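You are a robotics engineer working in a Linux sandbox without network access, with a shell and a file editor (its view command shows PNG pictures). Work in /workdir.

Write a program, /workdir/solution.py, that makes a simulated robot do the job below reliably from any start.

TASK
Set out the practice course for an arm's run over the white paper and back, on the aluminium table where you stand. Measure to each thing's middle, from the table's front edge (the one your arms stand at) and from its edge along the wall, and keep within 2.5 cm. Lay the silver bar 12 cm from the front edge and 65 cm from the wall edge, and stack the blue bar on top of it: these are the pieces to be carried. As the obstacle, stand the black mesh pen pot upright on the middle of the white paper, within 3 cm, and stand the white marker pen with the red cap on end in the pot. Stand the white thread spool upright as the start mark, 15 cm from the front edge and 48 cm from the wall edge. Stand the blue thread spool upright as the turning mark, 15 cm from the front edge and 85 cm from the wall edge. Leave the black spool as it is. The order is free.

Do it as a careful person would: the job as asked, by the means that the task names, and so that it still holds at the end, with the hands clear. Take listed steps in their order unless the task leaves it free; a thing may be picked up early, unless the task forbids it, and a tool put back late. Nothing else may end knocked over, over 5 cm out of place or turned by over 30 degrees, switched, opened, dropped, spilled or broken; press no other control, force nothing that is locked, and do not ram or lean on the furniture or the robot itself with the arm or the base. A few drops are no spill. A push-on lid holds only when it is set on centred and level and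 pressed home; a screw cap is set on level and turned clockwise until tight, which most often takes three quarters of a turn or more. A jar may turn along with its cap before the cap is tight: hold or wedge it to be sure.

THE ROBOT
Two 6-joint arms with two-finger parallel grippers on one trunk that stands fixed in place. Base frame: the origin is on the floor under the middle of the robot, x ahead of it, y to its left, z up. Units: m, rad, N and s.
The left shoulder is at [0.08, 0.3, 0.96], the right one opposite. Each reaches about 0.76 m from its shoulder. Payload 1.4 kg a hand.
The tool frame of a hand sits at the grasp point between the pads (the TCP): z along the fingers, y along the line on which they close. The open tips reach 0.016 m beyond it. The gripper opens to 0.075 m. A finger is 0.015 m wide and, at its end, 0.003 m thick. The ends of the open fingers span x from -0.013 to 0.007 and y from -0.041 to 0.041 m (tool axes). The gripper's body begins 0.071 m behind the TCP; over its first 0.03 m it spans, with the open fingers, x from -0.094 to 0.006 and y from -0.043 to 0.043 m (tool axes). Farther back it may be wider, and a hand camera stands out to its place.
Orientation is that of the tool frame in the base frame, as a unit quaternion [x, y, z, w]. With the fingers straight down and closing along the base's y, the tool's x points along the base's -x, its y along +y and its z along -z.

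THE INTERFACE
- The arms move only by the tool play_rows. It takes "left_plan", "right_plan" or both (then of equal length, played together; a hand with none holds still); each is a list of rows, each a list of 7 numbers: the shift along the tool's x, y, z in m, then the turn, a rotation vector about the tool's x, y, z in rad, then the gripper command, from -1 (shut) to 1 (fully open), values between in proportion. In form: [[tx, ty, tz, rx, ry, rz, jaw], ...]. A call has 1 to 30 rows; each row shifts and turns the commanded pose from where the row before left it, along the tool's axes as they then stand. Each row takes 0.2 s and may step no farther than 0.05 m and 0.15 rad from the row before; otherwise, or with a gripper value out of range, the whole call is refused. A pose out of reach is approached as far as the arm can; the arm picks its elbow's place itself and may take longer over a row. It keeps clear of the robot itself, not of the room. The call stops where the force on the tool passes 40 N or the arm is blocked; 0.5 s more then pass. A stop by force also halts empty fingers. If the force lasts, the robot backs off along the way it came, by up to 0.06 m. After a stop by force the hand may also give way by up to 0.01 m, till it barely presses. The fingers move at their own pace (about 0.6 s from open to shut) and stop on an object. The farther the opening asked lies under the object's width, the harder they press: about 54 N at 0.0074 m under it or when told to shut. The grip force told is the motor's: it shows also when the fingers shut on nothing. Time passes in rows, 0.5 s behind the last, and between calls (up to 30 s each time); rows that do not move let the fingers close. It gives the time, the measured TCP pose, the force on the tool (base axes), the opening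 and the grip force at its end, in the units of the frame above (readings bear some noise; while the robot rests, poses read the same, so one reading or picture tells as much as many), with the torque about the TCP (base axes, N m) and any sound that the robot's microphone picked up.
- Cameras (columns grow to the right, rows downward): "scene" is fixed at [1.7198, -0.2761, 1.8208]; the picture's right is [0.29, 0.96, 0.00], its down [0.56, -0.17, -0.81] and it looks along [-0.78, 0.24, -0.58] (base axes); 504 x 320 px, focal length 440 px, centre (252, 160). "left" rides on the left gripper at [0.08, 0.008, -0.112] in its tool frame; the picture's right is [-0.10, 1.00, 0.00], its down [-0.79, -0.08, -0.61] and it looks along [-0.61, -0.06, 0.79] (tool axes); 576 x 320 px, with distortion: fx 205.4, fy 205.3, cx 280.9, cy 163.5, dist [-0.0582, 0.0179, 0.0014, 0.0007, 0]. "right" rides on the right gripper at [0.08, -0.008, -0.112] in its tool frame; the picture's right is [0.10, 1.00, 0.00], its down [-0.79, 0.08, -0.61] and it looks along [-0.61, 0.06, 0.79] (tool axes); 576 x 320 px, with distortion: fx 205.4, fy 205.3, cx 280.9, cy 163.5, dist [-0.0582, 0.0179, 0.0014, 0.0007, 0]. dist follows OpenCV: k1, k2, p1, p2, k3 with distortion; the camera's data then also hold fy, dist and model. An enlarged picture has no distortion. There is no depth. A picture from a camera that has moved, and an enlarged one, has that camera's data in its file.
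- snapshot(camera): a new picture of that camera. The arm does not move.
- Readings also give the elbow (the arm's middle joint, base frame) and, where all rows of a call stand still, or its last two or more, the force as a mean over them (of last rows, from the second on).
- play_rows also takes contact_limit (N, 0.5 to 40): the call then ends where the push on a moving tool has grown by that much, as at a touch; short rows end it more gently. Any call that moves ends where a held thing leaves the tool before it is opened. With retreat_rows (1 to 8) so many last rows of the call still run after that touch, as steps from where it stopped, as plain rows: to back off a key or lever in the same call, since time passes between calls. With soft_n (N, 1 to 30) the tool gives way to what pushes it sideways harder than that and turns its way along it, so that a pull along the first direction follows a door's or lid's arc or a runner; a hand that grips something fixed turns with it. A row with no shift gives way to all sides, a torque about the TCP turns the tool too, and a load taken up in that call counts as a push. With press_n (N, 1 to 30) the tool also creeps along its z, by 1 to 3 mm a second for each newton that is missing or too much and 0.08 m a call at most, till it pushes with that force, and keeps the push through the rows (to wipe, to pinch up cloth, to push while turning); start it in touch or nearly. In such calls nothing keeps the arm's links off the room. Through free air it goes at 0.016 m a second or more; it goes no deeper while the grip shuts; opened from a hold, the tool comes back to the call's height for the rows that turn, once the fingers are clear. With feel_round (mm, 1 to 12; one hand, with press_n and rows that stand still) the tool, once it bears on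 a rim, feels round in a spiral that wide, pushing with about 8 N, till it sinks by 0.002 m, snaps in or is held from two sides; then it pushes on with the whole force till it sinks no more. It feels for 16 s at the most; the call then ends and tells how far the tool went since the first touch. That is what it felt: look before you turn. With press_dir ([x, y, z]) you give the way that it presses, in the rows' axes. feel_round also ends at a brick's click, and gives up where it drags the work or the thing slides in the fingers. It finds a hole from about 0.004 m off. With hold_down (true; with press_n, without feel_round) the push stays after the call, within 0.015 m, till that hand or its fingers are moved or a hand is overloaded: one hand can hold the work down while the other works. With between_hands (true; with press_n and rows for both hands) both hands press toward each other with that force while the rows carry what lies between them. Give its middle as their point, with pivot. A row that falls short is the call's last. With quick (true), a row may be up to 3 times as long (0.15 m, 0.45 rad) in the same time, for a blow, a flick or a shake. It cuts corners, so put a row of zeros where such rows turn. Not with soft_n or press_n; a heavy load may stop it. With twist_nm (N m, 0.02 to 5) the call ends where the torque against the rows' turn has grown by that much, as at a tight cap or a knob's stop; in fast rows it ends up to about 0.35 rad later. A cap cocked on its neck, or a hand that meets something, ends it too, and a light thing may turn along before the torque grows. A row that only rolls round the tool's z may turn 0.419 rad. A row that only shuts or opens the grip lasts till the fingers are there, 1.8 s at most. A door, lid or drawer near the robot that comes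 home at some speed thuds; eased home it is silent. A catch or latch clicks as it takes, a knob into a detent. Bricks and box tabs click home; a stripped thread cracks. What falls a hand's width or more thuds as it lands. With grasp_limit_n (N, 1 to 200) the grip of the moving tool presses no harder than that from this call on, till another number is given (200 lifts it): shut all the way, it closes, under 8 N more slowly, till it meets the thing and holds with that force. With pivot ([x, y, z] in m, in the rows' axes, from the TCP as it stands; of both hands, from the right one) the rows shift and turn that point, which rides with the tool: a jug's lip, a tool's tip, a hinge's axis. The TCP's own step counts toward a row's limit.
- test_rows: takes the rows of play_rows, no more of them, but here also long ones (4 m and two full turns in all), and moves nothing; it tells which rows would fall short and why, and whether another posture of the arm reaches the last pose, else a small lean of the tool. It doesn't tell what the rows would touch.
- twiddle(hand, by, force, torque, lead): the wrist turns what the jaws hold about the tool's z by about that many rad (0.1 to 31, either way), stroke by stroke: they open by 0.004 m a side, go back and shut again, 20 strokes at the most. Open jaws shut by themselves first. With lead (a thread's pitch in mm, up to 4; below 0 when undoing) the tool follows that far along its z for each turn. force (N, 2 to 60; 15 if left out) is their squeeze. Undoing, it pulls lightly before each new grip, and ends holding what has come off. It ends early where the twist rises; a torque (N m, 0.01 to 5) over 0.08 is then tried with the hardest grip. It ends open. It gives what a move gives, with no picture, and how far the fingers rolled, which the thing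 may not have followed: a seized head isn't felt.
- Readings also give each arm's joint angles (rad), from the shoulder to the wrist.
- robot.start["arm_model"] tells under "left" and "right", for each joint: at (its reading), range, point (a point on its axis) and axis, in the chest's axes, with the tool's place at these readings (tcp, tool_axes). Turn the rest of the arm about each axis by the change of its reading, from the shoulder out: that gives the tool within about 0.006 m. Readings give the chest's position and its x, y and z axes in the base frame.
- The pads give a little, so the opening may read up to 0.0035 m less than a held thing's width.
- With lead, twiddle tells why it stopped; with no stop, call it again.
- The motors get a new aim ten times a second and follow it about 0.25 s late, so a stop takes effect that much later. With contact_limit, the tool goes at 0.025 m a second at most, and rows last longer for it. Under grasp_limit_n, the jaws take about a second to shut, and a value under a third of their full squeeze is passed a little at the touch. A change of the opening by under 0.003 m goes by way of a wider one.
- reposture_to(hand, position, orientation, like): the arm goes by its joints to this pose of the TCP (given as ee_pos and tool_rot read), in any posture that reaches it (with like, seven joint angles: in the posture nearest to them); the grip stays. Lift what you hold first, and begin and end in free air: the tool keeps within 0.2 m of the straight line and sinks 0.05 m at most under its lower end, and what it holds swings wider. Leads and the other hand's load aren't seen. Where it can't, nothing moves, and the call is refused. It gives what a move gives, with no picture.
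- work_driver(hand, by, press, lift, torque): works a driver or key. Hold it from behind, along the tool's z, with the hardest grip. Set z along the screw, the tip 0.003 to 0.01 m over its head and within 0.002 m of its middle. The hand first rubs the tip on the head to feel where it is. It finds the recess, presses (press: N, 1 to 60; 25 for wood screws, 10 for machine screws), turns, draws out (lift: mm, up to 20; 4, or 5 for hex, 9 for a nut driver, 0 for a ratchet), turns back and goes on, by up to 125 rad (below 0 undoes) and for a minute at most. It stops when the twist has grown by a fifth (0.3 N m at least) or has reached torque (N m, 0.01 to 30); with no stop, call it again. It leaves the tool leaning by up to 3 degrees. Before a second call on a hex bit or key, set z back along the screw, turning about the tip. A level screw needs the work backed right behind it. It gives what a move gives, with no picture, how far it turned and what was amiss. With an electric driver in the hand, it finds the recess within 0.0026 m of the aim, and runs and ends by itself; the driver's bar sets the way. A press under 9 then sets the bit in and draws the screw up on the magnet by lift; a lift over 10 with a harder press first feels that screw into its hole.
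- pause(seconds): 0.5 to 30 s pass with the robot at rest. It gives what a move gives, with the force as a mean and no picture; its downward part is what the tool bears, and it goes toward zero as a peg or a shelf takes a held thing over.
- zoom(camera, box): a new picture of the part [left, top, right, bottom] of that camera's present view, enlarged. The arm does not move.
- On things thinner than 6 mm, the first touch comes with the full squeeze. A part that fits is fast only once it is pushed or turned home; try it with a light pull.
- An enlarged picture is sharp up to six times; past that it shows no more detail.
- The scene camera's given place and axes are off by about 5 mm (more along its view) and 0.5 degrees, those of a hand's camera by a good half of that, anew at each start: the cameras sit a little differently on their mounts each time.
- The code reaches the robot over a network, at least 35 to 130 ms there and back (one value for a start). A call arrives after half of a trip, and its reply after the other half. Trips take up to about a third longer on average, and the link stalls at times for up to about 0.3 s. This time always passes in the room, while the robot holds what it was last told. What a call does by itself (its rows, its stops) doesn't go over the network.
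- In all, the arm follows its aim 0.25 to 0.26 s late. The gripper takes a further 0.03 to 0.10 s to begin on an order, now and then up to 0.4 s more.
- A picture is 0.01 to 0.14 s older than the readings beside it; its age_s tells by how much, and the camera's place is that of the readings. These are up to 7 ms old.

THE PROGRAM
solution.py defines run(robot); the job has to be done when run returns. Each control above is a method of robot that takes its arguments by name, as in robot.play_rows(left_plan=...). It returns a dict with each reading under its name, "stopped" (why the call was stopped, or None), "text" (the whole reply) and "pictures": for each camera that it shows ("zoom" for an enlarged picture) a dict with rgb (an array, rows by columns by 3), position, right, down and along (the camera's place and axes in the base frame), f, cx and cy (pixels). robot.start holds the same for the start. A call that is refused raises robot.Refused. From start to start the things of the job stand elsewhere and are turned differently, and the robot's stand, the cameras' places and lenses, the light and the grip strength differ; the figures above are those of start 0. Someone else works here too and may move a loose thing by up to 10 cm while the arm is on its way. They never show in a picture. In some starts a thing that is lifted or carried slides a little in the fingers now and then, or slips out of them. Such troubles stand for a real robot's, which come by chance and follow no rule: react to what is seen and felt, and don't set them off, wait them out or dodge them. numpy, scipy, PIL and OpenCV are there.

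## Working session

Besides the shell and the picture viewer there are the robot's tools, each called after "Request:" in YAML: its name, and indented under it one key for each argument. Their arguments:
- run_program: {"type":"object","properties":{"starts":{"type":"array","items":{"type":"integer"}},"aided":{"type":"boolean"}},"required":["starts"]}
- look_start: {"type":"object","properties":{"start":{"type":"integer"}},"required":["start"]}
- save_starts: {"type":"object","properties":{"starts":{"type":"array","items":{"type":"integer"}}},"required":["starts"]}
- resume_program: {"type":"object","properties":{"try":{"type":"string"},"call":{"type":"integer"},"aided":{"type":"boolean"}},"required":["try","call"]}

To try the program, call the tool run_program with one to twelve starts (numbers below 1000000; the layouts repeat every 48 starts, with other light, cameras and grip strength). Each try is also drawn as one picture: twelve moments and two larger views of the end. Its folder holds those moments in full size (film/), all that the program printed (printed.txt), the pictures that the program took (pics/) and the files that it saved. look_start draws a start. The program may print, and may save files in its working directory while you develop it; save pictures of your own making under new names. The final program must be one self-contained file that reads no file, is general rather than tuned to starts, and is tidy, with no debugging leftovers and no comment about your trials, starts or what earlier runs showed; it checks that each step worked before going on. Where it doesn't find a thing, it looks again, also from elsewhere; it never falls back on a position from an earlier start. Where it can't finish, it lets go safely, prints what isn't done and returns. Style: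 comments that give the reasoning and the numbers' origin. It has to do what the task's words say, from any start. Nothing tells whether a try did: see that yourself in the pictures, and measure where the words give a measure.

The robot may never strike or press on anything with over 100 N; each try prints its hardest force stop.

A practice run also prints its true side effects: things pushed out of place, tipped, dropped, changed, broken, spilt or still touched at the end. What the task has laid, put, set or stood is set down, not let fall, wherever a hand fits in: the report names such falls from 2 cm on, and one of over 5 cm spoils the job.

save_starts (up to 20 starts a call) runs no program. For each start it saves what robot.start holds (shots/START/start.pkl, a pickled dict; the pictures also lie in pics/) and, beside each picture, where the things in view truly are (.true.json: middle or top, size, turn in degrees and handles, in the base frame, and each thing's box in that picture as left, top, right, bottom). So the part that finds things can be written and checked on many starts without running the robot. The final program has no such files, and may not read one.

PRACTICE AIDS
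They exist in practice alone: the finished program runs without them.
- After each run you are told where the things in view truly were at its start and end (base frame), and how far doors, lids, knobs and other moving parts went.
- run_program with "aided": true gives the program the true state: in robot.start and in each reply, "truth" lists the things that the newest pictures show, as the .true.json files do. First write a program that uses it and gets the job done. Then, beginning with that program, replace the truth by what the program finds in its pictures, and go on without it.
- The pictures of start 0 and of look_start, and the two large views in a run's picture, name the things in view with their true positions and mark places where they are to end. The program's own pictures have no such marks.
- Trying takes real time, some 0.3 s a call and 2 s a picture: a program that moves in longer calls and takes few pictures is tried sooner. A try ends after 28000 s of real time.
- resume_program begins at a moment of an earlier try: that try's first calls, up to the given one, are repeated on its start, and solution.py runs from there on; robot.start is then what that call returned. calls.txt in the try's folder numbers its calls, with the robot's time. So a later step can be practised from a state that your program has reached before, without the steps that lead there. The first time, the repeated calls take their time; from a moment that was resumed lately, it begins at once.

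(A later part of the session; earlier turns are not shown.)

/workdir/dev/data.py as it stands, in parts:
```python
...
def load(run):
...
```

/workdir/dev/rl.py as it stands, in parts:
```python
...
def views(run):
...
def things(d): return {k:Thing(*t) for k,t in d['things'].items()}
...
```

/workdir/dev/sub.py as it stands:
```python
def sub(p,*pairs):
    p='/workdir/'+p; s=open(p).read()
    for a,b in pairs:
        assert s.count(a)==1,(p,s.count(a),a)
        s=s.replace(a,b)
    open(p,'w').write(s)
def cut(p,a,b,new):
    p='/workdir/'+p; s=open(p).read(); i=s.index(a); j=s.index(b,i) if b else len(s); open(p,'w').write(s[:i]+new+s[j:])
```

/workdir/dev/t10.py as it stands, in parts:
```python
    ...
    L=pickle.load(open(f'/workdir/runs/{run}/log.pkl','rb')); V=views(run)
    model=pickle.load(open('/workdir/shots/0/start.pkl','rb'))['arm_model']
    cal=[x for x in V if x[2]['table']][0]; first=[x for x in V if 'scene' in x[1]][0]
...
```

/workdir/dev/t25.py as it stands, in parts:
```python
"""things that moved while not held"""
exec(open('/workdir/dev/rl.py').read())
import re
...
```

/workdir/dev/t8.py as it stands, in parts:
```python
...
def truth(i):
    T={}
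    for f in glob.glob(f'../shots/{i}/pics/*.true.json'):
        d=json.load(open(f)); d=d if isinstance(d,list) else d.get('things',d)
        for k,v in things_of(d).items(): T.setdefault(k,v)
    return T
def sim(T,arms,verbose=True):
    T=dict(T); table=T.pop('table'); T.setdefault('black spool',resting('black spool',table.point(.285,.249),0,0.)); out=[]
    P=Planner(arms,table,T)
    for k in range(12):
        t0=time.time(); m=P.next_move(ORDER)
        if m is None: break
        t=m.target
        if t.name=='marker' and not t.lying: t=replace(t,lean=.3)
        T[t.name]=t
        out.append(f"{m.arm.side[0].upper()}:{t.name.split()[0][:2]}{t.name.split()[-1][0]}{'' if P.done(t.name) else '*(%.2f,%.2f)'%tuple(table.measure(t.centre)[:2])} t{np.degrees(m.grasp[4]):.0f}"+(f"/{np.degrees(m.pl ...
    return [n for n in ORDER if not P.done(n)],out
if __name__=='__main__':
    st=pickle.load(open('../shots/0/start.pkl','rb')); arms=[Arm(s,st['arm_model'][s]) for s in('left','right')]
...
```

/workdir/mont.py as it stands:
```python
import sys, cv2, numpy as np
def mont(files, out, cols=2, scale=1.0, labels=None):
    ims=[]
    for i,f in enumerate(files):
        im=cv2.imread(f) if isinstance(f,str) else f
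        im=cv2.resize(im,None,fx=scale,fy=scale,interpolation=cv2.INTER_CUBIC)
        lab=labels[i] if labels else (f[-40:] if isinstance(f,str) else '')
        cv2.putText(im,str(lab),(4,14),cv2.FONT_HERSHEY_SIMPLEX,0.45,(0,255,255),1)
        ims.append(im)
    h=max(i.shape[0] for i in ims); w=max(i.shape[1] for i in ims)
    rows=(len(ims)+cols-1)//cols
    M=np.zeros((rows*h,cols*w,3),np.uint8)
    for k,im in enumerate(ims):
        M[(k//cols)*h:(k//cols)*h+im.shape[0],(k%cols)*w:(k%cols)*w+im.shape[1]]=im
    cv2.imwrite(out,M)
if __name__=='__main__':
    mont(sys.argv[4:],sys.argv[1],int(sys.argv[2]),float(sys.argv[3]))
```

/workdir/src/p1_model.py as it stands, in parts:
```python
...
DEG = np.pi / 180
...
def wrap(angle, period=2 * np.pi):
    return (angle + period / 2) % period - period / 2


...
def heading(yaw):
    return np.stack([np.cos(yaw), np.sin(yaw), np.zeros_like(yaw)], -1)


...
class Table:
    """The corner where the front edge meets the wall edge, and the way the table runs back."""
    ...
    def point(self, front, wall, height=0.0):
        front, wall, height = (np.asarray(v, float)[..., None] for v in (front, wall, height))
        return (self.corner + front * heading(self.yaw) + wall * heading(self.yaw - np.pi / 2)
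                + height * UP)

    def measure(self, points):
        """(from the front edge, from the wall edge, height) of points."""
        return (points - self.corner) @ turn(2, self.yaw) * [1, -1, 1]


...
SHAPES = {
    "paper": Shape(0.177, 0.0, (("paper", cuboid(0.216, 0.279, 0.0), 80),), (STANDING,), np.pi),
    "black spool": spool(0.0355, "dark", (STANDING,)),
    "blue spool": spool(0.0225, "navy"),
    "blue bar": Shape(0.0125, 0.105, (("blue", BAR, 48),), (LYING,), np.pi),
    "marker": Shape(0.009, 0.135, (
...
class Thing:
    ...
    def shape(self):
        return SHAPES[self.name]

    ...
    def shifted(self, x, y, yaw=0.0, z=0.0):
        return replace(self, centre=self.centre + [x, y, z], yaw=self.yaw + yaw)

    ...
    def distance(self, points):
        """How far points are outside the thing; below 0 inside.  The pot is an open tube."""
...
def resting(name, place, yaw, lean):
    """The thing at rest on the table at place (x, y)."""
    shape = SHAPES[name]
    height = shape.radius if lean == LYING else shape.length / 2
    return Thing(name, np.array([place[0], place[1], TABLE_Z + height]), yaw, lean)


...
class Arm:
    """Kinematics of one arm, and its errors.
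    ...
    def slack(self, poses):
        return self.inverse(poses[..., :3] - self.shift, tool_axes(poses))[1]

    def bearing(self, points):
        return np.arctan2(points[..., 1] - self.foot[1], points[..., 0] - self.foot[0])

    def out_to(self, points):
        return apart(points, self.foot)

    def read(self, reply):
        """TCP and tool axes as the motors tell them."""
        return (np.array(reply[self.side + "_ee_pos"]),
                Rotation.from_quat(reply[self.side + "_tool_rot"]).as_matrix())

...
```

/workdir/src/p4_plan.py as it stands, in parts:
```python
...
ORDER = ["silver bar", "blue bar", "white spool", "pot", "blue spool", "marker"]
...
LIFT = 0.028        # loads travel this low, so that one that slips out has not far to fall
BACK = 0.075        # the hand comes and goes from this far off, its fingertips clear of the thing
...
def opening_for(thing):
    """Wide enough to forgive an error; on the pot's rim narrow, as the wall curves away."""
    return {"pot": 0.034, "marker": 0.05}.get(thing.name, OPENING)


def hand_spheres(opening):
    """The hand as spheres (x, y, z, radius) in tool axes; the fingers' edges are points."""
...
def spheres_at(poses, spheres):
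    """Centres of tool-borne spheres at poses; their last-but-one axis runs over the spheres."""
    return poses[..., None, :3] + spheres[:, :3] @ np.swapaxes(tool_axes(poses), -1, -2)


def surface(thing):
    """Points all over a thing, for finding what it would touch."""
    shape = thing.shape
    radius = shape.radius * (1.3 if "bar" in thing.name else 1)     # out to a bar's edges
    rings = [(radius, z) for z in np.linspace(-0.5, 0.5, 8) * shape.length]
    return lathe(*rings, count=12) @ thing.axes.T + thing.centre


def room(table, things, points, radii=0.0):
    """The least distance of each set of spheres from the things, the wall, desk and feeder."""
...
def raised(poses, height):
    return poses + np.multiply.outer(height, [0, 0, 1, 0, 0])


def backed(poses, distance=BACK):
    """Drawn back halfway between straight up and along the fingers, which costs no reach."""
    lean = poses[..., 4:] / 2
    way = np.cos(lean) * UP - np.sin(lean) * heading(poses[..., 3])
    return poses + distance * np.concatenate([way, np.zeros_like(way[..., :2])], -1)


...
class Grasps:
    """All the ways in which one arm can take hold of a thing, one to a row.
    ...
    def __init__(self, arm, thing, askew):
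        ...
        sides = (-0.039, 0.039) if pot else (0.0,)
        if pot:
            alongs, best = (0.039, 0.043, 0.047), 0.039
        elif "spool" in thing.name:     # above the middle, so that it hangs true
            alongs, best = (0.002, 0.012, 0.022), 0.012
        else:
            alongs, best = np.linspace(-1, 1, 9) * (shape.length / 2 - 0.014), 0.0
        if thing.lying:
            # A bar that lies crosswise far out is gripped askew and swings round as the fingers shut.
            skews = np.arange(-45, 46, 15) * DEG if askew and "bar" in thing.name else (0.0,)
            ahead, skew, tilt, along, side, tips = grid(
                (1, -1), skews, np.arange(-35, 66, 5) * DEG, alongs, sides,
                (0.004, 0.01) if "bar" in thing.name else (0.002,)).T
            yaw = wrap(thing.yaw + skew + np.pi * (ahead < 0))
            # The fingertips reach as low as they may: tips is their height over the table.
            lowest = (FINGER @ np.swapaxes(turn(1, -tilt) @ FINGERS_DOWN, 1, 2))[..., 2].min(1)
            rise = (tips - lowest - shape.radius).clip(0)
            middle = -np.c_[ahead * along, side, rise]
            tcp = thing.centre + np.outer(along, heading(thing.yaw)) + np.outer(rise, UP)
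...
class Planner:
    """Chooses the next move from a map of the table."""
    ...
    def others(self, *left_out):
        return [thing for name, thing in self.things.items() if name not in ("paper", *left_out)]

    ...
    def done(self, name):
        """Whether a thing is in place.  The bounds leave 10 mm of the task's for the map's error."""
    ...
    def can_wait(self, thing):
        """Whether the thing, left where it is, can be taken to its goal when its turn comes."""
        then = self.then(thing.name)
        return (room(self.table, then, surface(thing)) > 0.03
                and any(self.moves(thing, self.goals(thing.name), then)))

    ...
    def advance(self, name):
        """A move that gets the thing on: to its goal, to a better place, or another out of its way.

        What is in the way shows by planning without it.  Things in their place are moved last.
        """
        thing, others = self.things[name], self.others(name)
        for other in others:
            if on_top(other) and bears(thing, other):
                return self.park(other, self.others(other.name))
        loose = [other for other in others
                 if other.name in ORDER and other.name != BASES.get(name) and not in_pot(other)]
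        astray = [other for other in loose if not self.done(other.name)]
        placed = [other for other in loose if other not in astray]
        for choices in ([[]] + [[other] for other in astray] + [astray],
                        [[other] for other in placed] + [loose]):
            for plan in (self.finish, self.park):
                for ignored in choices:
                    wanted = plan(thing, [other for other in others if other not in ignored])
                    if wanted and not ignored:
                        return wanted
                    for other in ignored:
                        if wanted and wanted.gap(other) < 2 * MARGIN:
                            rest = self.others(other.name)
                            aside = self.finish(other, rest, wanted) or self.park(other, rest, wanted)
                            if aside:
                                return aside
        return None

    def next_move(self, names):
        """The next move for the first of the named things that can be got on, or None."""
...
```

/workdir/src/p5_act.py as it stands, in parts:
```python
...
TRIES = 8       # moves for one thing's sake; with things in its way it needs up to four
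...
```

```bash
cd /workdir/dev; ls ../shots; cat data.py | head -60; python3 - <<'E'
exec(open('t8.py').read().split("if __name__")[0])
for i in sorted(map(int,os.listdir('../shots'))):
    T=truth(i); tb=T.get('table')
    if not tb: print(i,'no table'); continue
    s=f"{i:2d} {tb.corner[0]:.3f} {tb.corner[1]:.3f}"
    for n in SHAPES:
        if n in T and n!='black spool':
            m=tb.measure(T[n].centre); s+=f" |{n[:2]}{n.split()[-1][0]} {m[0]:.2f} {m[1]:.2f}"+(f" {np.degrees(wrap(T[n].yaw)):4.0f}" if T[n].lying or n=='paper' else '')
    print(s)
E
```

```text
0
1
10
11
12
13
15
16
17
18
19
2
20
21
22
23
24
25
26
27
28
29
3
30
31
4
5
6
7
8
9
import sys,pickle,glob,time,numpy as np,cv2
sys.path.insert(0,'/workdir')
from mont import mont
src=''.join(open(f).read() for f in sorted(glob.glob('/workdir/src/p*.py')))
exec(compile(src,'src','exec'))
np.set_printoptions(precision=3,suppress=True,linewidth=170)
def tname(t):
    n=t['name']
    if n=='part-used thread spool': return 'white spool' if t['size'][0]>.05 or t['size'][1]>.05 else 'blue spool'
    return {'raw aluminium bar':'silver bar','aluminium table top':'table','finished anodised bar':'blue bar','pen pot':'pot','sheet of paper':'paper','marker pen':'marker','thread spool':'black spool'}.get(n)
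def things_of(truth):
    o={}
    for t in truth:
        n=tname(t)
        if n is None: continue
        if n=='table': o[n]=Table(np.array([t['top'][0]-.5095,t['top'][1]+.598,.85]),0.); continue
        yaw=np.radians(t.get('yaw') or 0)+(np.pi/2 if 'bar' in n else 0)
        if n=='paper': c=np.array(t['corners']); yaw=np.arctan2(*(c[1]-c[0])[1::-1])-np.pi/2
        o[n]=resting(n,t['centre'],yaw,LYING*(n in('marker','blue bar','silver bar')))
    return o
def load(run):
    log=pickle.load(open(run+'/log.pkl','rb')); tiles=[];close=[];hands=[];prev=None;last=None;T=None
    arms={s:Arm(s,log[0][2]['arm_model'][s]) for s in('left','right')}
    for n,a,o in log:
        if n=='note': prev=a; continue
        if 'left_ee_pos' in o: last=o
        if n=='start': T=things_of(o['truth'])
        if 'truth' in o:
            for k,v in things_of(o['truth']).items(): T.setdefault(k,v)
        if n=='snapshot' and a['camera']=='scene': pass
        elif n=='snapshot': hands.append((o['pictures'][a['camera']],arms[a['camera']],last))
        if n=='zoom': (tiles if prev=='tile' else close).append(o['pictures']['zoom'])
    return tiles,close,hands,T,arms
def draw(view,things,scale=1):
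    im=cv2.resize(view.rgb[...,::-1].clip(0,255).astype(np.uint8),None,fx=scale,fy=scale,interpolation=cv2.INTER_CUBIC)
    for t in things:
        for cue,c,n in t.parts():
            if view.in_front(c):
                for u in view.traced(c,n)[1]:
                    if np.abs(u).max()<5000: cv2.circle(im,tuple(np.round((u+.5)*scale-.5).astype(int)),0 if scale<2 else 1,(0,255,0),-1)
    return im
RUNS=sorted(glob.glob('/workdir/runs/00[56]_start*'))
RUNS7=sorted(glob.glob('/workdir/runs/007_start*'))
def loadcal(run):
    tiles,close,hands,T,arms=load(run); v=stitch(tiles); c=pickle.load(open(run+'/cal.pkl','rb'))
    v.place,v.axes=c['scene']
    for s,a in arms.items(): a.offsets,a.mount=c['arms'][s]
    return v,[HandView(*h) for h in hands],{n:Thing(*a[:3],LYING*bool(a[3])) for n,a in c['things'].items()},T,arms
 0 0.362 0.744 |pap 0.36 0.64   -0 |bls 0.12 1.09 |blb 0.33 0.35  154 |mam 0.14 0.47 -155 |whs 0.10 0.77 |pop 0.38 0.87 |sib 0.35 0.65    2
 1 0.312 0.694 |pap 0.36 0.64   -0 |bls 0.16 0.93 |blb 0.23 0.41  130 |mam 0.07 0.49 -148 |whs 0.10 0.81 |pop 0.29 0.89 |sib 0.35 0.64    3
 2 0.362 0.744 |pap 0.36 0.64   -0 |bls 0.21 1.00 |blb 0.29 0.39   34 |mam 0.09 0.64 -127 |whs 0.14 0.76 |pop 0.25 0.90 |sib 0.36 0.65    2
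 3 0.312 0.744 |pap 0.36 0.64   -0 |bls 0.14 1.09 |blb 0.24 0.35    7 |mam 0.11 0.51   70 |whs 0.12 0.82 |pop 0.25 0.93 |sib 0.36 0.65    3
 4 0.312 0.644 |pap 0.36 0.64   -0 |bls 0.16 1.01 |blb 0.25 0.34  153 |mam 0.08 0.42  -64 |whs 0.10 0.83 |pop 0.41 0.92 |sib 0.37 0.64    3
 5 0.312 0.644 |pap 0.36 0.64   -0 |bls 0.13 0.91 |blb 0.26 0.34 -159 |mam 0.11 0.50   58 |whs 0.11 0.79 |pop 0.33 0.86 |sib 0.36 0.63    3
 6 0.312 0.744 |pap 0.36 0.64   -0 |bls 0.15 1.09 |blb 0.30 0.44 -129 |mam 0.16 0.54  -91 |whs 0.10 0.87 |pop 0.37 0.87 |sib 0.35 0.64    2
 7 0.312 0.744 |pap 0.36 0.64   -0 |bls 0.16 1.07 |blb 0.32 0.46  157 |mam 0.18 0.42  147 |whs 0.10 0.84 |pop 0.25 0.85 |sib 0.36 0.63    3
 8 0.312 0.744 |pap 0.36 0.64   -0 |bls 0.13 1.04 |blb 0.29 0.38   71 |mam 0.12 0.56  158 |whs 0.08 0.77 |pop 0.28 0.92 |sib 0.35 0.65    3
 9 0.312 0.744 |pap 0.36 0.64   -0 |bls 0.15 0.91 |blb 0.28 0.39   13 |mam 0.17 0.58   19 |whs 0.09 0.82 |pop 0.39 0.88 |sib 0.36 0.65    3
10 0.312 0.744 |pap 0.36 0.64   -0 |bls 0.14 0.99 |blb 0.34 0.43   25 |mam 0.13 0.44   16 |whs 0.08 0.83 |pop 0.39 0.84 |sib 0.36 0.63    3
11 0.312 0.744 |pap 0.36 0.64   -0 |bls 0.12 0.99 |blb 0.27 0.38   27 |mam 0.12 0.59 -162 |whs 0.09 0.77 |pop 0.27 0.93 |sib 0.36 0.65    3
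12 0.312 0.794 |pap 0.36 0.64   -0 |bls 0.14 1.04 |blb 0.29 0.40  -59 |mam 0.04 0.65 -150 |whs 0.10 0.77 |pop 0.28 0.86 |sib 0.35 0.65    2
13 0.312 0.744 |pap 0.36 0.64   -0 |bls 0.15 0.94 |blb 0.25 0.38   -5 |mam 0.05 0.57   74 |whs 0.12 0.85 |pop 0.33 0.99 |sib 0.35 0.64    3
15 0.362 0.794 |pap 0.36 0.64   -0 |bls 0.16 1.06 |blb 0.23 0.44 -155 |mam 0.08 0.47   50 |whs 0.14 0.79 |pop 0.34 0.98 |sib 0.35 0.64    2
16 0.312 0.744 |pap 0.36 0.64   -0 |bls 0.15 1.08 |blb 0.24 0.40    9 |mam 0.16 0.60 -160 |whs 0.12 0.83 |pop 0.41 0.87 |sib 0.36 0.65    3
17 0.362 0.744 |pap 0.36 0.64   -0 |bls 0.15 1.00 |blb 0.30 0.45   60 |mam 0.13 0.63   42 |whs 0.10 0.83 |pop 0.27 0.94 |sib 0.35 0.65    2
18 0.312 0.744 |pap 0.36 0.64   -0 |bls 0.14 1.08 |blb 0.31 0.37   62 |mam 0.13 0.58   98 |whs 0.10 0.87 |pop 0.37 0.90 |sib 0.35 0.65    2
19 0.312 0.794 |pap 0.36 0.64   -0 |bls 0.19 1.03 |blb 0.29 0.43   35 |mam 0.13 0.56 -159 |whs 0.13 0.86 |pop 0.34 0.85 |sib 0.36 0.65    3
20 0.362 0.694 |pap 0.36 0.64   -0 |bls 0.15 0.91 |blb 0.30 0.34  177 |mam 0.14 0.41  141 |whs 0.08 0.77 |pop 0.26 0.98 |sib 0.35 0.63    3
21 0.312 0.694 |pap 0.36 0.64   -0 |bls 0.15 1.07 |blb 0.31 0.39  -68 |mam 0.12 0.45  164 |whs 0.08 0.77 |pop 0.38 0.93 |sib 0.36 0.63    3
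22 0.312 0.744 |pap 0.36 0.64   -0 |bls 0.18 1.09 |blb 0.24 0.42  -93 |mam 0.10 0.57  175 |whs 0.10 0.86 |pop 0.28 0.95 |sib 0.35 0.66    3
23 0.312 0.644 |pap 0.36 0.64   -0 |bls 0.19 0.92 |blb 0.31 0.39 -127 |mam 0.05 0.54   44 |whs 0.12 0.79 |pop 0.36 0.92 |sib 0.35 0.64    2
24 0.362 0.744 |pap 0.36 0.64   -0 |bls 0.13 1.04 |blb 0.27 0.36 -167 |mam 0.14 0.66  -96 |whs 0.08 0.84 |pop 0.25 0.95 |sib 0.36 0.65    2
25 0.312 0.644 |pap 0.36 0.64   -0 |bls 0.16 1.02 |blb 0.34 0.37  174 |mam 0.18 0.63   75 |whs 0.13 0.84 |pop 0.34 0.89 |sib 0.36 0.65    3
26 0.362 0.794 |pap 0.36 0.64   -0 |bls 0.18 0.99 |blb 0.29 0.40 -135 |mam 0.18 0.61   90 |whs 0.12 0.86 |pop 0.36 0.91 |sib 0.37 0.65    3
27 0.312 0.744 |pap 0.36 0.64   -0 |bls 0.13 1.05 |blb 0.31 0.42 -175 |mam 0.07 0.52  -98 |whs 0.11 0.78 |pop 0.32 0.84 |sib 0.36 0.65    2
28 0.312 0.794 |pap 0.36 0.64   -0 |bls 0.18 0.95 |blb 0.26 0.39 -116 |mam 0.15 0.44   98 |whs 0.12 0.83 |pop 0.37 0.99 |sib 0.36 0.63    3
29 0.312 0.694 |pap 0.36 0.64   -0 |bls 0.17 0.91 |blb 0.28 0.42  148 |mam 0.11 0.55   32 |whs 0.11 0.76 |pop 0.29 0.89 |sib 0.35 0.64    3
30 0.312 0.694 |pap 0.36 0.64   -0 |bls 0.16 0.97 |blb 0.33 0.42   79 |mam 0.11 0.59   58 |whs 0.11 0.75 |pop 0.34 0.91 |sib 0.36 0.63    3
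31 0.312 0.744 |pap 0.36 0.64   -0 |bls 0.17 1.03 |blb 0.34 0.43 -127 |mam 0.17 0.58  173 |whs 0.12 0.80 |pop 0.39 0.92 |sib 0.36 0.63    3
```

```bash
cd /workdir; cp -r src src_013; cat > dev/mc.py <<'E'
"""planner Monte Carlo: mc.py first last [disturb]"""
import os; os.environ['OMP_NUM_THREADS']='1'
exec(open('/workdir/dev/rl.py').read())
import time
MODEL=pickle.load(open('/workdir/shots/0/start.pkl','rb'))['arm_model']
if not os.path.exists('/workdir/dev/cals.pkl'):
    pickle.dump([views(os.path.basename(r))[-1][2]['arms'] for r in sorted(glob.glob('/workdir/runs/01[23]_*'))],open('/workdir/dev/cals.pkl','wb'))
CALS=pickle.load(open('/workdir/dev/cals.pkl','rb'))
STANDS=[(.312,.744)]*6+[(.312,.694)]*2+[(.312,.644)]*2+[(.312,.794)]*2+[(.362,.744)]*4+[(.362,.794)]*2+[(.362,.694)]*2
R={'blue spool':(.12,.21,.9,1.1),'blue bar':(.23,.345,.34,.46),'marker':(.04,.19,.41,.67),'white spool':(.08,.145,.75,.875),'pot':(.245,.415,.84,.99),'silver bar':(.35,.37,.63,.66)}
def layout(seed):
    g=np.random.default_rng(seed); st=STANDS[g.integers(len(STANDS))]
    if os.environ.get('FAR'): st=(.362,.644)
    table=Table(np.array([*st,.85]),0.)
    T={'paper':resting('paper',table.point(.358,.642),0.,0.),'black spool':resting('black spool',table.point(.289,.249),0.,0.)}
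    for n,(a,b,c,d) in R.items():
        while True:
            t=resting(n,table.point(g.uniform(a,b),g.uniform(c,d)),2*DEG if n=='silver bar' else g.uniform(-np.pi,np.pi),SHAPES[n].rests[0])
            if room(table,[o for k,o in T.items() if k!='paper'],surface(t))>.02 and table.measure(surface(t))[:,0].min()>0: break
        T[n]=t
    arms=[Arm(s,MODEL[s]) for s in('left','right')]; cal=CALS[g.integers(len(CALS))]
    for a in arms: a.offsets,a.shift,a.mount=cal[a.side]
    return Planner(arms,table,T),g
def show(P,t): m=P.table.measure(t.centre); return f"({m[0]:.2f},{m[1]:.2f}"+(f",{np.degrees(wrap(t.yaw)):.0f})" if t.lying else ')')
def sim(seed,disturb=False,stop=None):
    P,g=layout(seed); T=P.things; out=[]; when=g.integers(6) if disturb else -1; tries=Counter(); worst=0
    for k in range(30):
        if k==stop: return P
        t0=time.time(); m=P.next_move([n for n in ORDER if tries[n]<TRIES]); worst=max(worst,time.time()-t0)
        if m is None: break
        tries[P.made_way_for or m.thing.name]+=1
        if k==when:
            for _ in range(100):
                t=m.thing.shifted(*g.uniform(.05,.09)*heading(g.uniform(0,6.283))[:2])
                if room(P.table,P.others(t.name),surface(t))>.01 and P.table.measure(surface(t))[:,0].min()>0.0: break
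            T[t.name]=t; out.append('!'+t.name+show(P,t)); continue
        t=m.outcome
        if t.name=='marker' and not t.lying: t=replace(t,lean=.3)
        T[t.name]=t
        out.append(f"{m.arm.side[0].upper()}:{t.name.split()[0][:2]}{t.name.split()[-1][0]}{'' if P.done(t.name) else '*'+show(P,t)} t{np.degrees(m.grasp[4]):.0f}"+(f" sk{np.degrees(wrap(m.grasp[3]-m.thing.yaw,np.pi)):.0f}" if m.thing.lying and abs(wrap(m.grasp[3]-m.thing.yaw,np.pi))>.01 else ''))
    return P,[n for n in ORDER if not P.done(n)],out,worst
if __name__=='__main__':
    dist=os.environ.get('D')
    seeds=range(int(sys.argv[1]),int(sys.argv[2])) if not os.environ.get('L') else map(int,sys.argv[1:])
    for seed in seeds:
        P,left,out,worst=sim(seed,dist)
        print(seed,'FAIL' if left else 'ok',len(out),f'{worst:.0f}s',P.table.corner[:2],' '.join(n+show(P,P.things[n]) for n in left),'::',' | '.join(out),flush=True)
E
python3 - <<'E'
import sys; sys.path.insert(0,'dev')
from sub import *
sub('src/p4_plan.py',
("""            # A bar that lies crosswise far out is gripped askew and swings round as the fingers shut.
            skews = np.arange(-45, 46, 15) * DEG if askew and "bar" in thing.name else (0.0,)
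""","""            # A slim thing that lies crosswise is gripped askew and swings round as the fingers shut.
            skews = np.arange(-45, 46, 15) * DEG if askew and shape.radius < 0.02 else (0.0,)
"""),
("""        placed = [other for other in loose if other not in astray]
""","""        placed = [other for other in loose if other not in astray]
        plans = (self.finish,) if self.can_wait(thing) else (self.finish, self.park)
"""),
("for plan in (self.finish, self.park):","for plan in plans:"))
E
(python3 dev/mc.py 0 60 > /tmp/mc_a.txt &  python3 dev/mc.py 60 120 > /tmp/mc_b.txt & wait); cat /tmp/mc_a.txt /tmp/mc_b.txt | awk '{print $2}' | sort | uniq -c; grep -h FAIL /tmp/mc_[ab].txt | cut -c1-330
```

```text
     12 FAIL
    108 ok
4 FAIL 6 1s [0.362 0.744] pot(0.41,0.98) marker(0.09,0.36,45) :: L:mam*(0.09,0.36,45) t30 | L:sib t55 | L:blb*(0.09,0.54,-180) t50 sk30 | L:blb t25 | L:whs t40 | R:bls t25
7 FAIL 4 10s [0.362 0.694] silver bar(0.37,0.65,2) blue bar(0.26,0.44,-178) pot(0.09,0.78) marker(0.12,0.36,22) :: L:mam*(0.12,0.36,22) t50 | L:whs t35 | R:pop*(0.09,0.78) t50 | R:bls t25
15 FAIL 4 9s [0.362 0.694] silver bar(0.37,0.64,2) blue bar(0.27,0.39,171) pot(0.09,0.78) marker(0.09,0.36,45) :: L:mam*(0.09,0.36,45) t30 | L:whs t35 | R:pop*(0.09,0.78) t50 | R:bls t25
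18 FAIL 6 1s [0.362 0.794] pot(0.40,0.98) marker(0.09,0.36,45) :: L:mam*(0.09,0.36,45) t10 sk30 | L:sib t55 | L:blb*(0.09,0.54,0) t55 sk-15 | L:blb t15 | L:whs t25 | R:bls t30
32 FAIL 5 1s [0.362 0.794] pot(0.40,0.90) marker(0.09,0.36,45) :: L:mam*(0.09,0.36,45) t25 | L:sib t50 | L:blb t40 | L:whs t25 | R:bls t25
41 FAIL 5 1s [0.362 0.744] pot(0.40,0.85) marker(0.09,0.36,45) :: L:mam*(0.09,0.36,45) t25 | L:sib t55 | L:blb t45 | L:whs t30 | R:bls t25
58 FAIL 7 3s [0.312 0.794] blue bar(0.33,0.36,-70) :: L:mam*(0.12,0.36,22) t15 sk-45 | L:sib t50 | L:whs t20 | R:pop*(0.15,0.81) t55 | L:pop t50 | R:bls t20 | L:mam t15
85 FAIL 4 3s [0.362 0.744] blue bar(0.33,0.44,-97) pot(0.41,0.98) marker(0.09,0.36,45) :: L:mam*(0.09,0.36,45) t20 | L:sib t55 | L:whs t30 | R:bls t20
86 FAIL 3 11s [0.362 0.694] silver bar(0.37,0.65,2) blue bar(0.27,0.44,165) pot(0.09,0.78) marker(0.06,0.52,-57) :: L:whs t35 | R:pop*(0.09,0.78) t45 | R:bls t20
100 FAIL 7 3s [0.362 0.744] blue bar(0.34,0.41,104) :: L:mam*(0.09,0.36,45) t35 sk30 | L:sib t55 | L:whs t35 | R:pop*(0.09,0.78) t55 | L:pop t65 | R:bls t20 | L:mam t15
103 FAIL 7 3s [0.312 0.794] blue bar(0.33,0.35,-76) :: L:mam*(0.12,0.36,22) t10 | L:sib t50 | L:whs t25 | R:pop*(0.18,0.78) t65 | L:pop t50 | R:bls t20 | L:mam t15
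106 FAIL 6 2s [0.312 0.794] blue bar(0.34,0.36,-63) :: L:mam*(0.12,0.36,22) t10 sk45 | L:sib t45 | L:whs t20 | L:pop t55 | R:bls t20 | L:mam t15
```

```bash
cd /workdir; cat > dev/t27.py <<'E'
exec(open('/workdir/dev/mc.py').read().rsplit("if __name__",1)[0])
arm=Arm('left',MODEL['left']); table=Table(np.array([.0,2.,.85]),0.)
TABLE_WIDTH=5
for name,yaw in (('pot',0),('silver bar',0)):
    t=resting(name,(.55,.3),yaw,SHAPES[name].rests[0])
    for tilt in np.arange(45,86,2.5):
        s=''
        for h in ((.088,.092,.096,.1) if name=='pot' else (.0125,.016,.02,.024,.028)):
            r=np.arange(.5,.8,.001); P=np.c_[.06+r,0*r+.3,0*r+.85+h,0*r,0*r+tilt*DEG]
            lim=lambda p,m=.03:r[arm.slack(p)>m].max()
            p=np.array([[.55-(0 if name=='pot' else .0385),.3+(.039 if name=='pot' else 0),.85+h,0,tilt*DEG]])
            hand=hand_spheres(opening_for(t)); pts=spheres_at(np.array([backed(p,x*BACK) for x in(0,.25,.6,1)]),hand)
            own=(t.distance(pts)-hand[:,3]).min(); fl=(pts[...,2]-.85-hand[:,3]); tips=fl[...,hand[:,3]==0].min(); body=fl[...,hand[:,3]>0].min()
            s+=f" | h{1000*h:.0f} r{1000*lim(P):.0f}/{1000*lim(raised(P,LIFT)):.0f}/{1000*lim(backed(P)):.0f} own{1000*own:.0f} tip{1000*tips:.0f} body{1000*body:.0f}"
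        print(name[:3],tilt,s)
print([ (c[s][1][0].round(3),np.degrees(c[s][0][1:4]).round(1).tolist()) for c in CALS[:12] for s in c])
E
python3 dev/t27.py
```

```text
pot 45.0  | h88 r639/627/636 own7 tip71 body97 | h92 r637/626/633 own8 tip75 body101 | h96 r636/624/631 own11 tip79 body105 | h100 r634/622/629 own11 tip83 body109
pot 47.5  | h88 r650/639/650 own6 tip72 body91 | h92 r648/637/647 own7 tip76 body95 | h96 r647/635/645 own10 tip80 body99 | h100 r645/634/643 own11 tip84 body103
pot 50.0  | h88 r660/650/663 own5 tip72 body84 | h92 r659/648/661 own7 tip76 body88 | h96 r658/647/659 own9 tip80 body92 | h100 r656/645/657 own11 tip84 body96
pot 52.5  | h88 r671/661/677 own4 tip72 body78 | h92 r669/659/675 own6 tip76 body82 | h96 r668/658/673 own8 tip80 body86 | h100 r667/656/671 own10 tip84 body90
pot 55.0  | h88 r681/671/690 own2 tip73 body71 | h92 r680/670/688 own6 tip77 body75 | h96 r678/668/686 own7 tip81 body79 | h100 r677/667/684 own10 tip85 body83
pot 57.5  | h88 r691/682/702 own1 tip73 body65 | h92 r689/680/701 own5 tip77 body69 | h96 r688/679/699 own7 tip81 body73 | h100 r687/677/697 own10 tip85 body77
pot 60.0  | h88 r700/691/715 own-0 tip73 body58 | h92 r699/690/713 own4 tip77 body62 | h96 r698/689/711 own6 tip81 body66 | h100 r696/687/709 own9 tip85 body70
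pot 62.5  | h88 r709/701/727 own-1 tip74 body52 | h92 r708/700/725 own2 tip78 body56 | h96 r707/698/723 own6 tip82 body60 | h100 r706/697/722 own8 tip86 body64
pot 65.0  | h88 r717/710/738 own-1 tip74 body45 | h92 r716/709/737 own1 tip78 body49 | h96 r715/707/735 own5 tip82 body53 | h100 r714/706/733 own7 tip86 body57
pot 67.5  | h88 r725/718/749 own-1 tip75 body39 | h92 r724/717/748 own-1 tip79 body43 | h96 r724/716/746 own3 tip83 body47 | h100 r723/715/745 own6 tip87 body51
pot 70.0  | h88 r733/726/759 own-1 tip75 body33 | h92 r732/725/758 own-1 tip79 body37 | h96 r731/724/757 own2 tip83 body41 | h100 r730/723/755 own6 tip87 body45
pot 72.5  | h88 r740/734/769 own-1 tip76 body26 | h92 r739/733/768 own-1 tip80 body30 | h96 r738/732/767 own0 tip84 body34 | h100 r738/731/765 own4 tip88 body38
pot 75.0  | h88 r746/741/779 own-1 tip77 body20 | h92 r746/740/777 own-1 tip81 body24 | h96 r745/739/776 own-1 tip85 body28 | h100 r744/738/775 own3 tip89 body32
pot 77.5  | h88 r752/747/787 own-1 tip77 body14 | h92 r752/747/786 own-1 tip81 body18 | h96 r751/746/785 own-1 tip85 body22 | h100 r750/745/784 own2 tip89 body26
pot 80.0  | h88 r757/753/795 own-1 tip78 body8 | h92 r757/752/794 own-1 tip82 body12 | h96 r756/752/793 own-1 tip86 body16 | h100 r756/751/792 own0 tip90 body20
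pot 82.5  | h88 r762/758/800 own-1 tip78 body3 | h92 r762/758/800 own-1 tip82 body7 | h96 r761/757/800 own-1 tip86 body11 | h100 r761/756/800 own-1 tip90 body15
pot 85.0  | h88 r766/763/800 own-1 tip79 body-3 | h92 r766/762/800 own-1 tip83 body1 | h96 r765/762/800 own-1 tip87 body5 | h100 r765/761/800 own-1 tip91 body9
sil 45.0  | h12 r661/654/670 own25 tip-4 body22 | h16 r660/653/669 own25 tip-1 body25 | h20 r659/652/667 own25 tip3 body29 | h24 r658/651/666 own25 tip7 body33 | h28 r657/650/664 own25 tip11 body37
sil 47.5  | h12 r670/664/682 own25 tip-4 body15 | h16 r670/663/681 own25 tip-0 body19 | h20 r669/662/680 own25 tip4 body23 | h24 r668/661/678 own25 tip8 body27 | h28 r667/660/677 own25 tip12 body31
sil 50.0  | h12 r680/674/695 own25 tip-4 body9 | h16 r679/673/693 own25 tip-0 body12 | h20 r679/672/692 own25 tip4 body16 | h24 r678/671/691 own25 tip8 body20 | h28 r677/670/689 own25 tip12 body24
sil 52.5  | h12 r689/684/707 own25 tip-3 body2 | h16 r689/683/706 own25 tip0 body6 | h20 r688/682/704 own25 tip4 body10 | h24 r687/681/703 own25 tip8 body14 | h28 r686/680/702 own25 tip12 body18
sil 55.0  | h12 r698/693/718 own25 tip-3 body-4 | h16 r698/692/717 own25 tip1 body-1 | h20 r697/692/716 own25 tip5 body3 | h24 r696/691/715 own25 tip9 body7 | h28 r696/690/713 own25 tip13 body11
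sil 57.5  | h12 r707/702/729 own25 tip-3 body-11 | h16 r706/701/728 own25 tip1 body-7 | h20 r706/701/727 own25 tip5 body-3 | h24 r705/700/726 own25 tip9 body1 | h28 r704/699/725 own25 tip13 body5
sil 60.0  | h12 r715/711/740 own25 tip-2 body-17 | h16 r714/710/739 own25 tip1 body-14 | h20 r714/709/738 own25 tip5 body-10 | h24 r713/709/737 own25 tip9 body-6 | h28 r713/708/736 own25 tip13 body-2
sil 62.5  | h12 r722/719/751 own25 tip-2 body-24 | h16 r722/718/750 own25 tip2 body-20 | h20 r722/718/749 own25 tip6 body-16 | h24 r721/717/748 own25 tip10 body-12 | h28 r721/716/747 own25 tip14 body-8
sil 65.0  | h12 r730/726/760 own25 tip-1 body-30 | h16 r729/726/760 own25 tip2 body-27 | h20 r729/725/759 own25 tip6 body-23 | h24 r728/725/758 own25 tip10 body-19 | h28 r728/724/757 own25 tip14 body-15
sil 67.5  | h12 r736/734/770 own25 tip-1 body-36 | h16 r736/733/769 own25 tip3 body-33 | h20 r736/733/768 own25 tip7 body-29 | h24 r735/732/767 own25 tip11 body-25 | h28 r735/731/767 own25 tip15 body-21
sil 70.0  | h12 r742/740/779 own25 tip-0 body-43 | h16 r742/740/778 own25 tip3 body-39 | h20 r742/739/777 own25 tip7 body-35 | h24 r742/739/776 own25 tip11 body-31 | h28 r741/738/776 own25 tip15 body-27
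sil 72.5  | h12 r748/746/787 own25 tip0 body-49 | h16 r748/746/786 own25 tip4 body-46 | h20 r748/746/786 own25 tip8 body-42 | h24 r747/745/785 own25 tip12 body-38 | h28 r747/745/784 own25 tip16 body-34
sil 75.0  | h12 r753/752/794 own25 tip1 body-55 | h16 r753/752/794 own25 tip5 body-52 | h20 r753/751/793 own25 tip9 body-48 | h24 r753/751/793 own25 tip13 body-44 | h28 r753/751/792 own25 tip17 body-40
sil 77.5  | h12 r757/757/800 own25 tip2 body-61 | h16 r757/757/800 own25 tip5 body-58 | h20 r757/756/800 own25 tip9 body-54 | h24 r757/756/800 own25 tip13 body-50 | h28 r757/756/799 own25 tip17 body-46
sil 80.0  | h12 r761/761/800 own25 tip2 body-67 | h16 r761/761/800 own25 tip6 body-64 | h20 r761/761/800 own25 tip10 body-60 | h24 r761/761/800 own25 tip14 body-56 | h28 r761/760/800 own25 tip18 body-52
sil 82.5  | h12 r764/765/800 own25 tip3 body-73 | h16 r764/765/800 own25 tip6 body-69 | h20 r765/765/800 own25 tip10 body-65 | h24 r765/765/800 own25 tip14 body-61 | h28 r765/764/800 own25 tip18 body-57
sil 85.0  | h12 r767/768/800 own25 tip4 body-79 | h16 r767/768/800 own25 tip7 body-75 | h20 r767/768/800 own25 tip11 body-71 | h24 r767/768/800 own25 tip15 body-67 | h28 r768/768/800 own25 tip19 body-63
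[(np.float64(0.001), [-0.1, -0.2, 0.6]), (np.float64(0.004), [-0.0, 0.3, 0.3]), (np.float64(0.005), [-0.1, 0.1, 0.9]), (np.float64(0.003), [0.3, 0.1, 0.6]), (np.float64(0.013), [0.2, 0.6, 2.6]), (np.float64(0.012), [0.1, 0.9, 1.4]), (np.float64(0.015), [-0.0, 0.8, 2.8]), (np.float64(0.012), [-0.0, 0.7, 1.9]), (np.float64(-0.014), [-0.0, -0.9, -2.2]), (np.float64(-0.001), [0.3, -0.1, -0.3]), (np.float64(0.023), [0.3, 1.9, 3.1]), (np.float64(0.018), [-0.2, 1.1, 2.8]), (np.float64(0.008), [0.3, 0.6, 0.9]), (np.float64(0.005), [0.1, 0.2, 1.1]), (np.float64(-0.01), [-0.1, -0.6, -1.7]), (np.float64(0.01), [0.1, 0.6, 1.6]), (np.float64(-0.007), [-0.3, -0.2, -1.4]), (np.float64(0.008), [0.0, 0.2, 2.0]), (np.float64(0.003), [-0.1, -0.1, 1.3]), (np.float64(-0.015), [0.1, -0.6, -3.1]), (np.float64(0.001), [0.2, -0.1, 0.1]), (np.float64(0.008), [-0.2, 0.2, 1.9]), (np.float64(-0.021), [0.3, -1.2, -3.7]), (np.float64(0.003), [-0.1, 0.0, 1.1])]
```

```bash
cd /workdir; cat > dev/t28.py <<'E'
exec(open('/workdir/dev/mc.py').read().rsplit("if __name__",1)[0])
for a in sys.argv[1:]:
    seed,name=a.split(':'); P=sim(int(seed),os.environ.get('D'))[0]; t=P.things[name]
    print(seed,name,show(P,t),P.table.corner[:2])
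    for arm in P.arms:
        g=Grasps(arm,t,True)
        print('  ',arm.side,'r %.3f bearing %.0f shift'%(arm.out_to(t.centre),np.degrees(arm.bearing(t.centre))),arm.shift,len(g.poses))
        if not len(g.poses): continue
        hand=hand_spheres(opening_for(t)); pts=spheres_at(np.array([backed(g.poses,s*BACK) for s in(0,.25,.6,1)]),hand)
        fx=room(P.table,[],pts,hand[:,3]).min(0); ot=room(P.table,P.others(name),pts,hand[:,3]).min(0)
        own=(t.distance(pts)-hand[:,3]).min((0,2)); fl=(pts[...,2]-.85-hand[:,3])[...,hand[:,3]>0].min((0,2))
        sc=np.min([fx,ot,own+.006,fl+.003],0)
        for i in np.argsort(-sc)[:4]: print('     yaw %.0f tilt %.0f'%tuple(np.degrees(g.poses[i,3:])),'skew %.0f'%np.degrees(wrap(g.poses[i,3]-t.yaw,np.pi)),'mid',g.middle[i]*1000,'fixed %.0f others %.0f own %.0f floor %.0f'%(1000*fx[i],1000*ot[i],1000*own[i],1000*fl[i]))
E
python3 dev/t28.py "58:blue bar" "85:blue bar" "100:blue bar" "103:blue bar" "106:blue bar" "7:silver bar" "15:silver bar" "86:silver bar" 4:pot 18:pot 32:pot 41:pot
```

```text
58 blue bar (0.33,0.36,-70) [0.312 0.794]
   left r 0.595 bearing 13 shift [-0.01   0.002 -0.003] 121
     yaw -25 tilt 55 skew 45 mid [ 27.131   0.    -16.252] fixed 11 others 11 own 3 floor 9
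     yaw -25 tilt 55 skew 45 mid [ 32.652   0.    -24.137] fixed 8 others 8 own 3 floor 9
     yaw 65 tilt 55 skew -45 mid [ 27.131   0.    -16.252] fixed 7 others 7 own 3 floor 9
     yaw -25 tilt 55 skew 45 mid [ 27.737   0.    -27.578] fixed 6 others 6 own 1 floor 3
   right r 0.938 bearing 52 shift [ 0.01  -0.     0.002] 0
85 blue bar (0.33,0.44,-97) [0.362 0.744]
   left r 0.633 bearing 1 shift [ 0.005 -0.    -0.001] 67
     yaw 38 tilt 50 skew -45 mid [ 28.984   0.    -13.373] fixed 58 others 11 own 4 floor 22
     yaw 38 tilt 50 skew -45 mid [22.797  0.    -6.   ] fixed 63 others 15 own 4 floor 22
     yaw 38 tilt 50 skew -45 mid [18.201  0.    -9.857] fixed 61 others 14 own 4 floor 16
     yaw 38 tilt 55 skew -45 mid [21.611  0.    -8.368] fixed 65 others 13 own 3 floor 9
   right r 0.878 bearing 44 shift [ 0.003 -0.004  0.   ] 0
100 blue bar (0.34,0.41,104) [0.362 0.744]
   left r 0.645 bearing 3 shift [-0.003 -0.002  0.001] 54
     yaw -31 tilt 55 skew 45 mid [ 27.131   0.    -16.252] fixed 41 others 41 own 3 floor 9
     yaw -31 tilt 55 skew 45 mid [21.611  0.    -8.368] fixed 32 others 32 own 3 floor 9
     yaw -31 tilt 55 skew 45 mid [ 32.652   0.    -24.137] fixed 47 others 47 own 3 floor 9
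     yaw -31 tilt 55 skew 45 mid [-5.993  0.    31.054] fixed 9 others 9 own 3 floor 9
   right r 0.903 bearing 44 shift [ 0.015 -0.002 -0.   ] 0
103 blue bar (0.33,0.35,-76) [0.312 0.794]
   left r 0.598 bearing 14 shift [-0.01   0.002 -0.003] 127
     yaw 59 tilt 55 skew -45 mid [21.611  0.    -8.368] fixed 13 others 13 own 3 floor 9
     yaw 59 tilt 50 skew -45 mid [5.827 0.    4.889] fixed 17 others 17 own 3 floor 16
     yaw 59 tilt 50 skew -45 mid [12.014  0.    -2.484] fixed 12 others 12 own 3 floor 16
     yaw 59 tilt 50 skew -45 mid [16.61   0.     1.373] fixed 12 others 12 own 3 floor 22
   right r 0.942 bearing 52 shift [ 0.01  -0.     0.002] 0
106 blue bar (0.34,0.36,-63) [0.312 0.794]
   left r 0.609 bearing 13 shift [ 0.007 -0.     0.   ] 177
     yaw -18 tilt 50 skew 45 mid [22.797  0.    -6.   ] fixed 3 others 3 own 4 floor 22
     yaw -18 tilt 55 skew 45 mid [ 16.696   0.    -11.809] fixed 3 others 3 own 1 floor 3
     yaw -18 tilt 55 skew 45 mid [21.611  0.    -8.368] fixed 3 others 3 own 3 floor 9
     yaw -18 tilt 45 skew 45 mid [16.838  0.     3.226] fixed 2 others 2 own 4 floor 36
   right r 0.946 bearing 51 shift [ 0.004 -0.002  0.003] 0
7 silver bar (0.37,0.65,2) [0.362 0.694]
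   left r 0.720 bearing -21 shift [-0.007  0.002 -0.002] 36
     yaw -43 tilt 60 skew -45 mid [-8.787  0.    39.383] fixed 207 others 23 own 2 floor -5
     yaw -28 tilt 60 skew -30 mid [-8.787  0.    39.383] fixed 230 others 41 own 12 floor -5
     yaw -28 tilt 60 skew -30 mid [-3.974  0.    31.047] fixed 226 others 43 own 12 floor -5
     yaw -13 tilt 60 skew -15 mid [-3.974  0.    31.047] fixed 246 others 83 own 19 floor -5
   right r 0.753 bearing 27 shift [ 0.009 -0.003 -0.003] 10
     yaw 17 tilt 65 skew 15 mid [-6.166  0.    39.605] fixed 260 others 36 own 19 floor -19
     yaw 17 tilt 65 skew 15 mid [-2.098  0.    30.882] fixed 257 others 43 own 19 floor -19
     yaw 32 tilt 65 skew 30 mid [-2.098  0.    30.882] fixed 269 others 40 own 12 floor -19
     yaw 32 tilt 65 skew 30 mid [-6.166  0.    39.605] fixed 272 others 30 own 12 floor -19
15 silver bar (0.37,0.64,2) [0.362 0.694]
   left r 0.715 bearing -20 shift [-0.015 -0.003 -0.005] 38
     yaw -43 tilt 60 skew -45 mid [-8.787  0.    39.383] fixed 195 others 13 own 2 floor -5
     yaw -28 tilt 60 skew -30 mid [-8.787  0.    39.383] fixed 219 others 27 own 12 floor -5
     yaw -28 tilt 60 skew -30 mid [-3.974  0.    31.047] fixed 214 others 30 own 12 floor -5
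     yaw -13 tilt 60 skew -15 mid [-8.787  0.    39.383] fixed 235 others 69 own 19 floor -5
   right r 0.759 bearing 28 shift [ 0.003 -0.002  0.   ] 2
     yaw 32 tilt 65 skew 30 mid [-6.166  0.    39.605] fixed 259 others 36 own 12 floor -19
     yaw 32 tilt 65 skew 30 mid [-11.603   0.     37.069] fixed 259 others 36 own 12 floor -25
86 silver bar (0.37,0.65,2) [0.362 0.694]
   left r 0.718 bearing -21 shift [-0.01   0.003 -0.002] 36
     yaw -43 tilt 60 skew -45 mid [-8.787  0.    39.383] fixed 207 others 21 own 2 floor -5
     yaw -28 tilt 60 skew -30 mid [-8.787  0.    39.383] fixed 230 others 39 own 12 floor -5
     yaw -28 tilt 60 skew -30 mid [-3.974  0.    31.047] fixed 226 others 41 own 12 floor -5
     yaw -13 tilt 60 skew -15 mid [-3.974  0.    31.047] fixed 246 others 74 own 19 floor -5
   right r 0.751 bearing 27 shift [ 0.011 -0.001  0.002] 15
     yaw 32 tilt 60 skew 30 mid [-8.787  0.    39.383] fixed 265 others 29 own 12 floor -5
     yaw 32 tilt 60 skew 30 mid [-13.983   0.     36.383] fixed 264 others 29 own 12 floor -11
     yaw 17 tilt 65 skew 15 mid [-6.166  0.    39.605] fixed 259 others 35 own 19 floor -19
     yaw 17 tilt 65 skew 15 mid [-2.098  0.    30.882] fixed 256 others 42 own 19 floor -19
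4 pot (0.41,0.98) [0.362 0.744]
   left r 0.891 bearing -37 shift [0.011 0.004 0.002] 0
   right r 0.715 bearing 5 shift [-0.013  0.001 -0.001] 68
     yaw -15 tilt 70 skew -79 mid [44.166 39.    16.075] fixed 158 others 99 own 2 floor 41
     yaw -5 tilt 70 skew -69 mid [44.166 39.    16.075] fixed 152 others 127 own 2 floor 41
     yaw 25 tilt 70 skew -39 mid [ 44.166 -39.     16.075] fixed 140 others 140 own 2 floor 41
     yaw 15 tilt 70 skew -49 mid [ 44.166 -39.     16.075] fixed 178 others 115 own 2 floor 41
18 pot (0.40,0.98) [0.362 0.794]
   left r 0.852 bearing -35 shift [ 0.003 -0.004 -0.   ] 0
   right r 0.707 bearing 9 shift [-0.015 -0.003  0.   ] 78
     yaw -11 tilt 70 skew -20 mid [44.166 39.    16.075] fixed 153 others 106 own 2 floor 41
     yaw -1 tilt 70 skew -10 mid [44.166 39.    16.075] fixed 146 others 137 own 2 floor 41
     yaw 9 tilt 70 skew -0 mid [44.166 39.    16.075] fixed 121 others 121 own 2 floor 41
     yaw 9 tilt 70 skew -0 mid [ 44.166 -39.     16.075] fixed 198 others 94 own 2 floor 41
32 pot (0.40,0.90) [0.362 0.794]
   left r 0.812 bearing -30 shift [0.015 0.002 0.001] 0
   right r 0.728 bearing 15 shift [0.012 0.002 0.002] 87
     yaw -5 tilt 70 skew -23 mid [44.166 39.    16.075] fixed 230 others 59 own 2 floor 41
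     yaw 5 tilt 70 skew -13 mid [44.166 39.    16.075] fixed 215 others 87 own 2 floor 41
     yaw 15 tilt 70 skew -3 mid [ 44.166 -39.     16.075] fixed 255 others 49 own 2 floor 41
     yaw 15 tilt 70 skew -3 mid [44.166 39.    16.075] fixed 180 others 118 own 2 floor 41
41 pot (0.40,0.85) [0.362 0.744]
   left r 0.813 bearing -30 shift [0.011 0.004 0.002] 0
   right r 0.731 bearing 15 shift [-0.013  0.001 -0.001] 25
     yaw 5 tilt 75 skew -90 mid [41.535 39.    11.129] fixed 267 others 50 own -1 floor 24
     yaw 5 tilt 75 skew -90 mid [37.671 39.    10.094] fixed 267 others 49 own -1 floor 20
     yaw 25 tilt 75 skew -70 mid [ 41.535 -39.     11.129] fixed 265 others 39 own -1 floor 24
     yaw 25 tilt 75 skew -70 mid [ 37.671 -39.     10.094] fixed 265 others 38 own -1 floor 20
```

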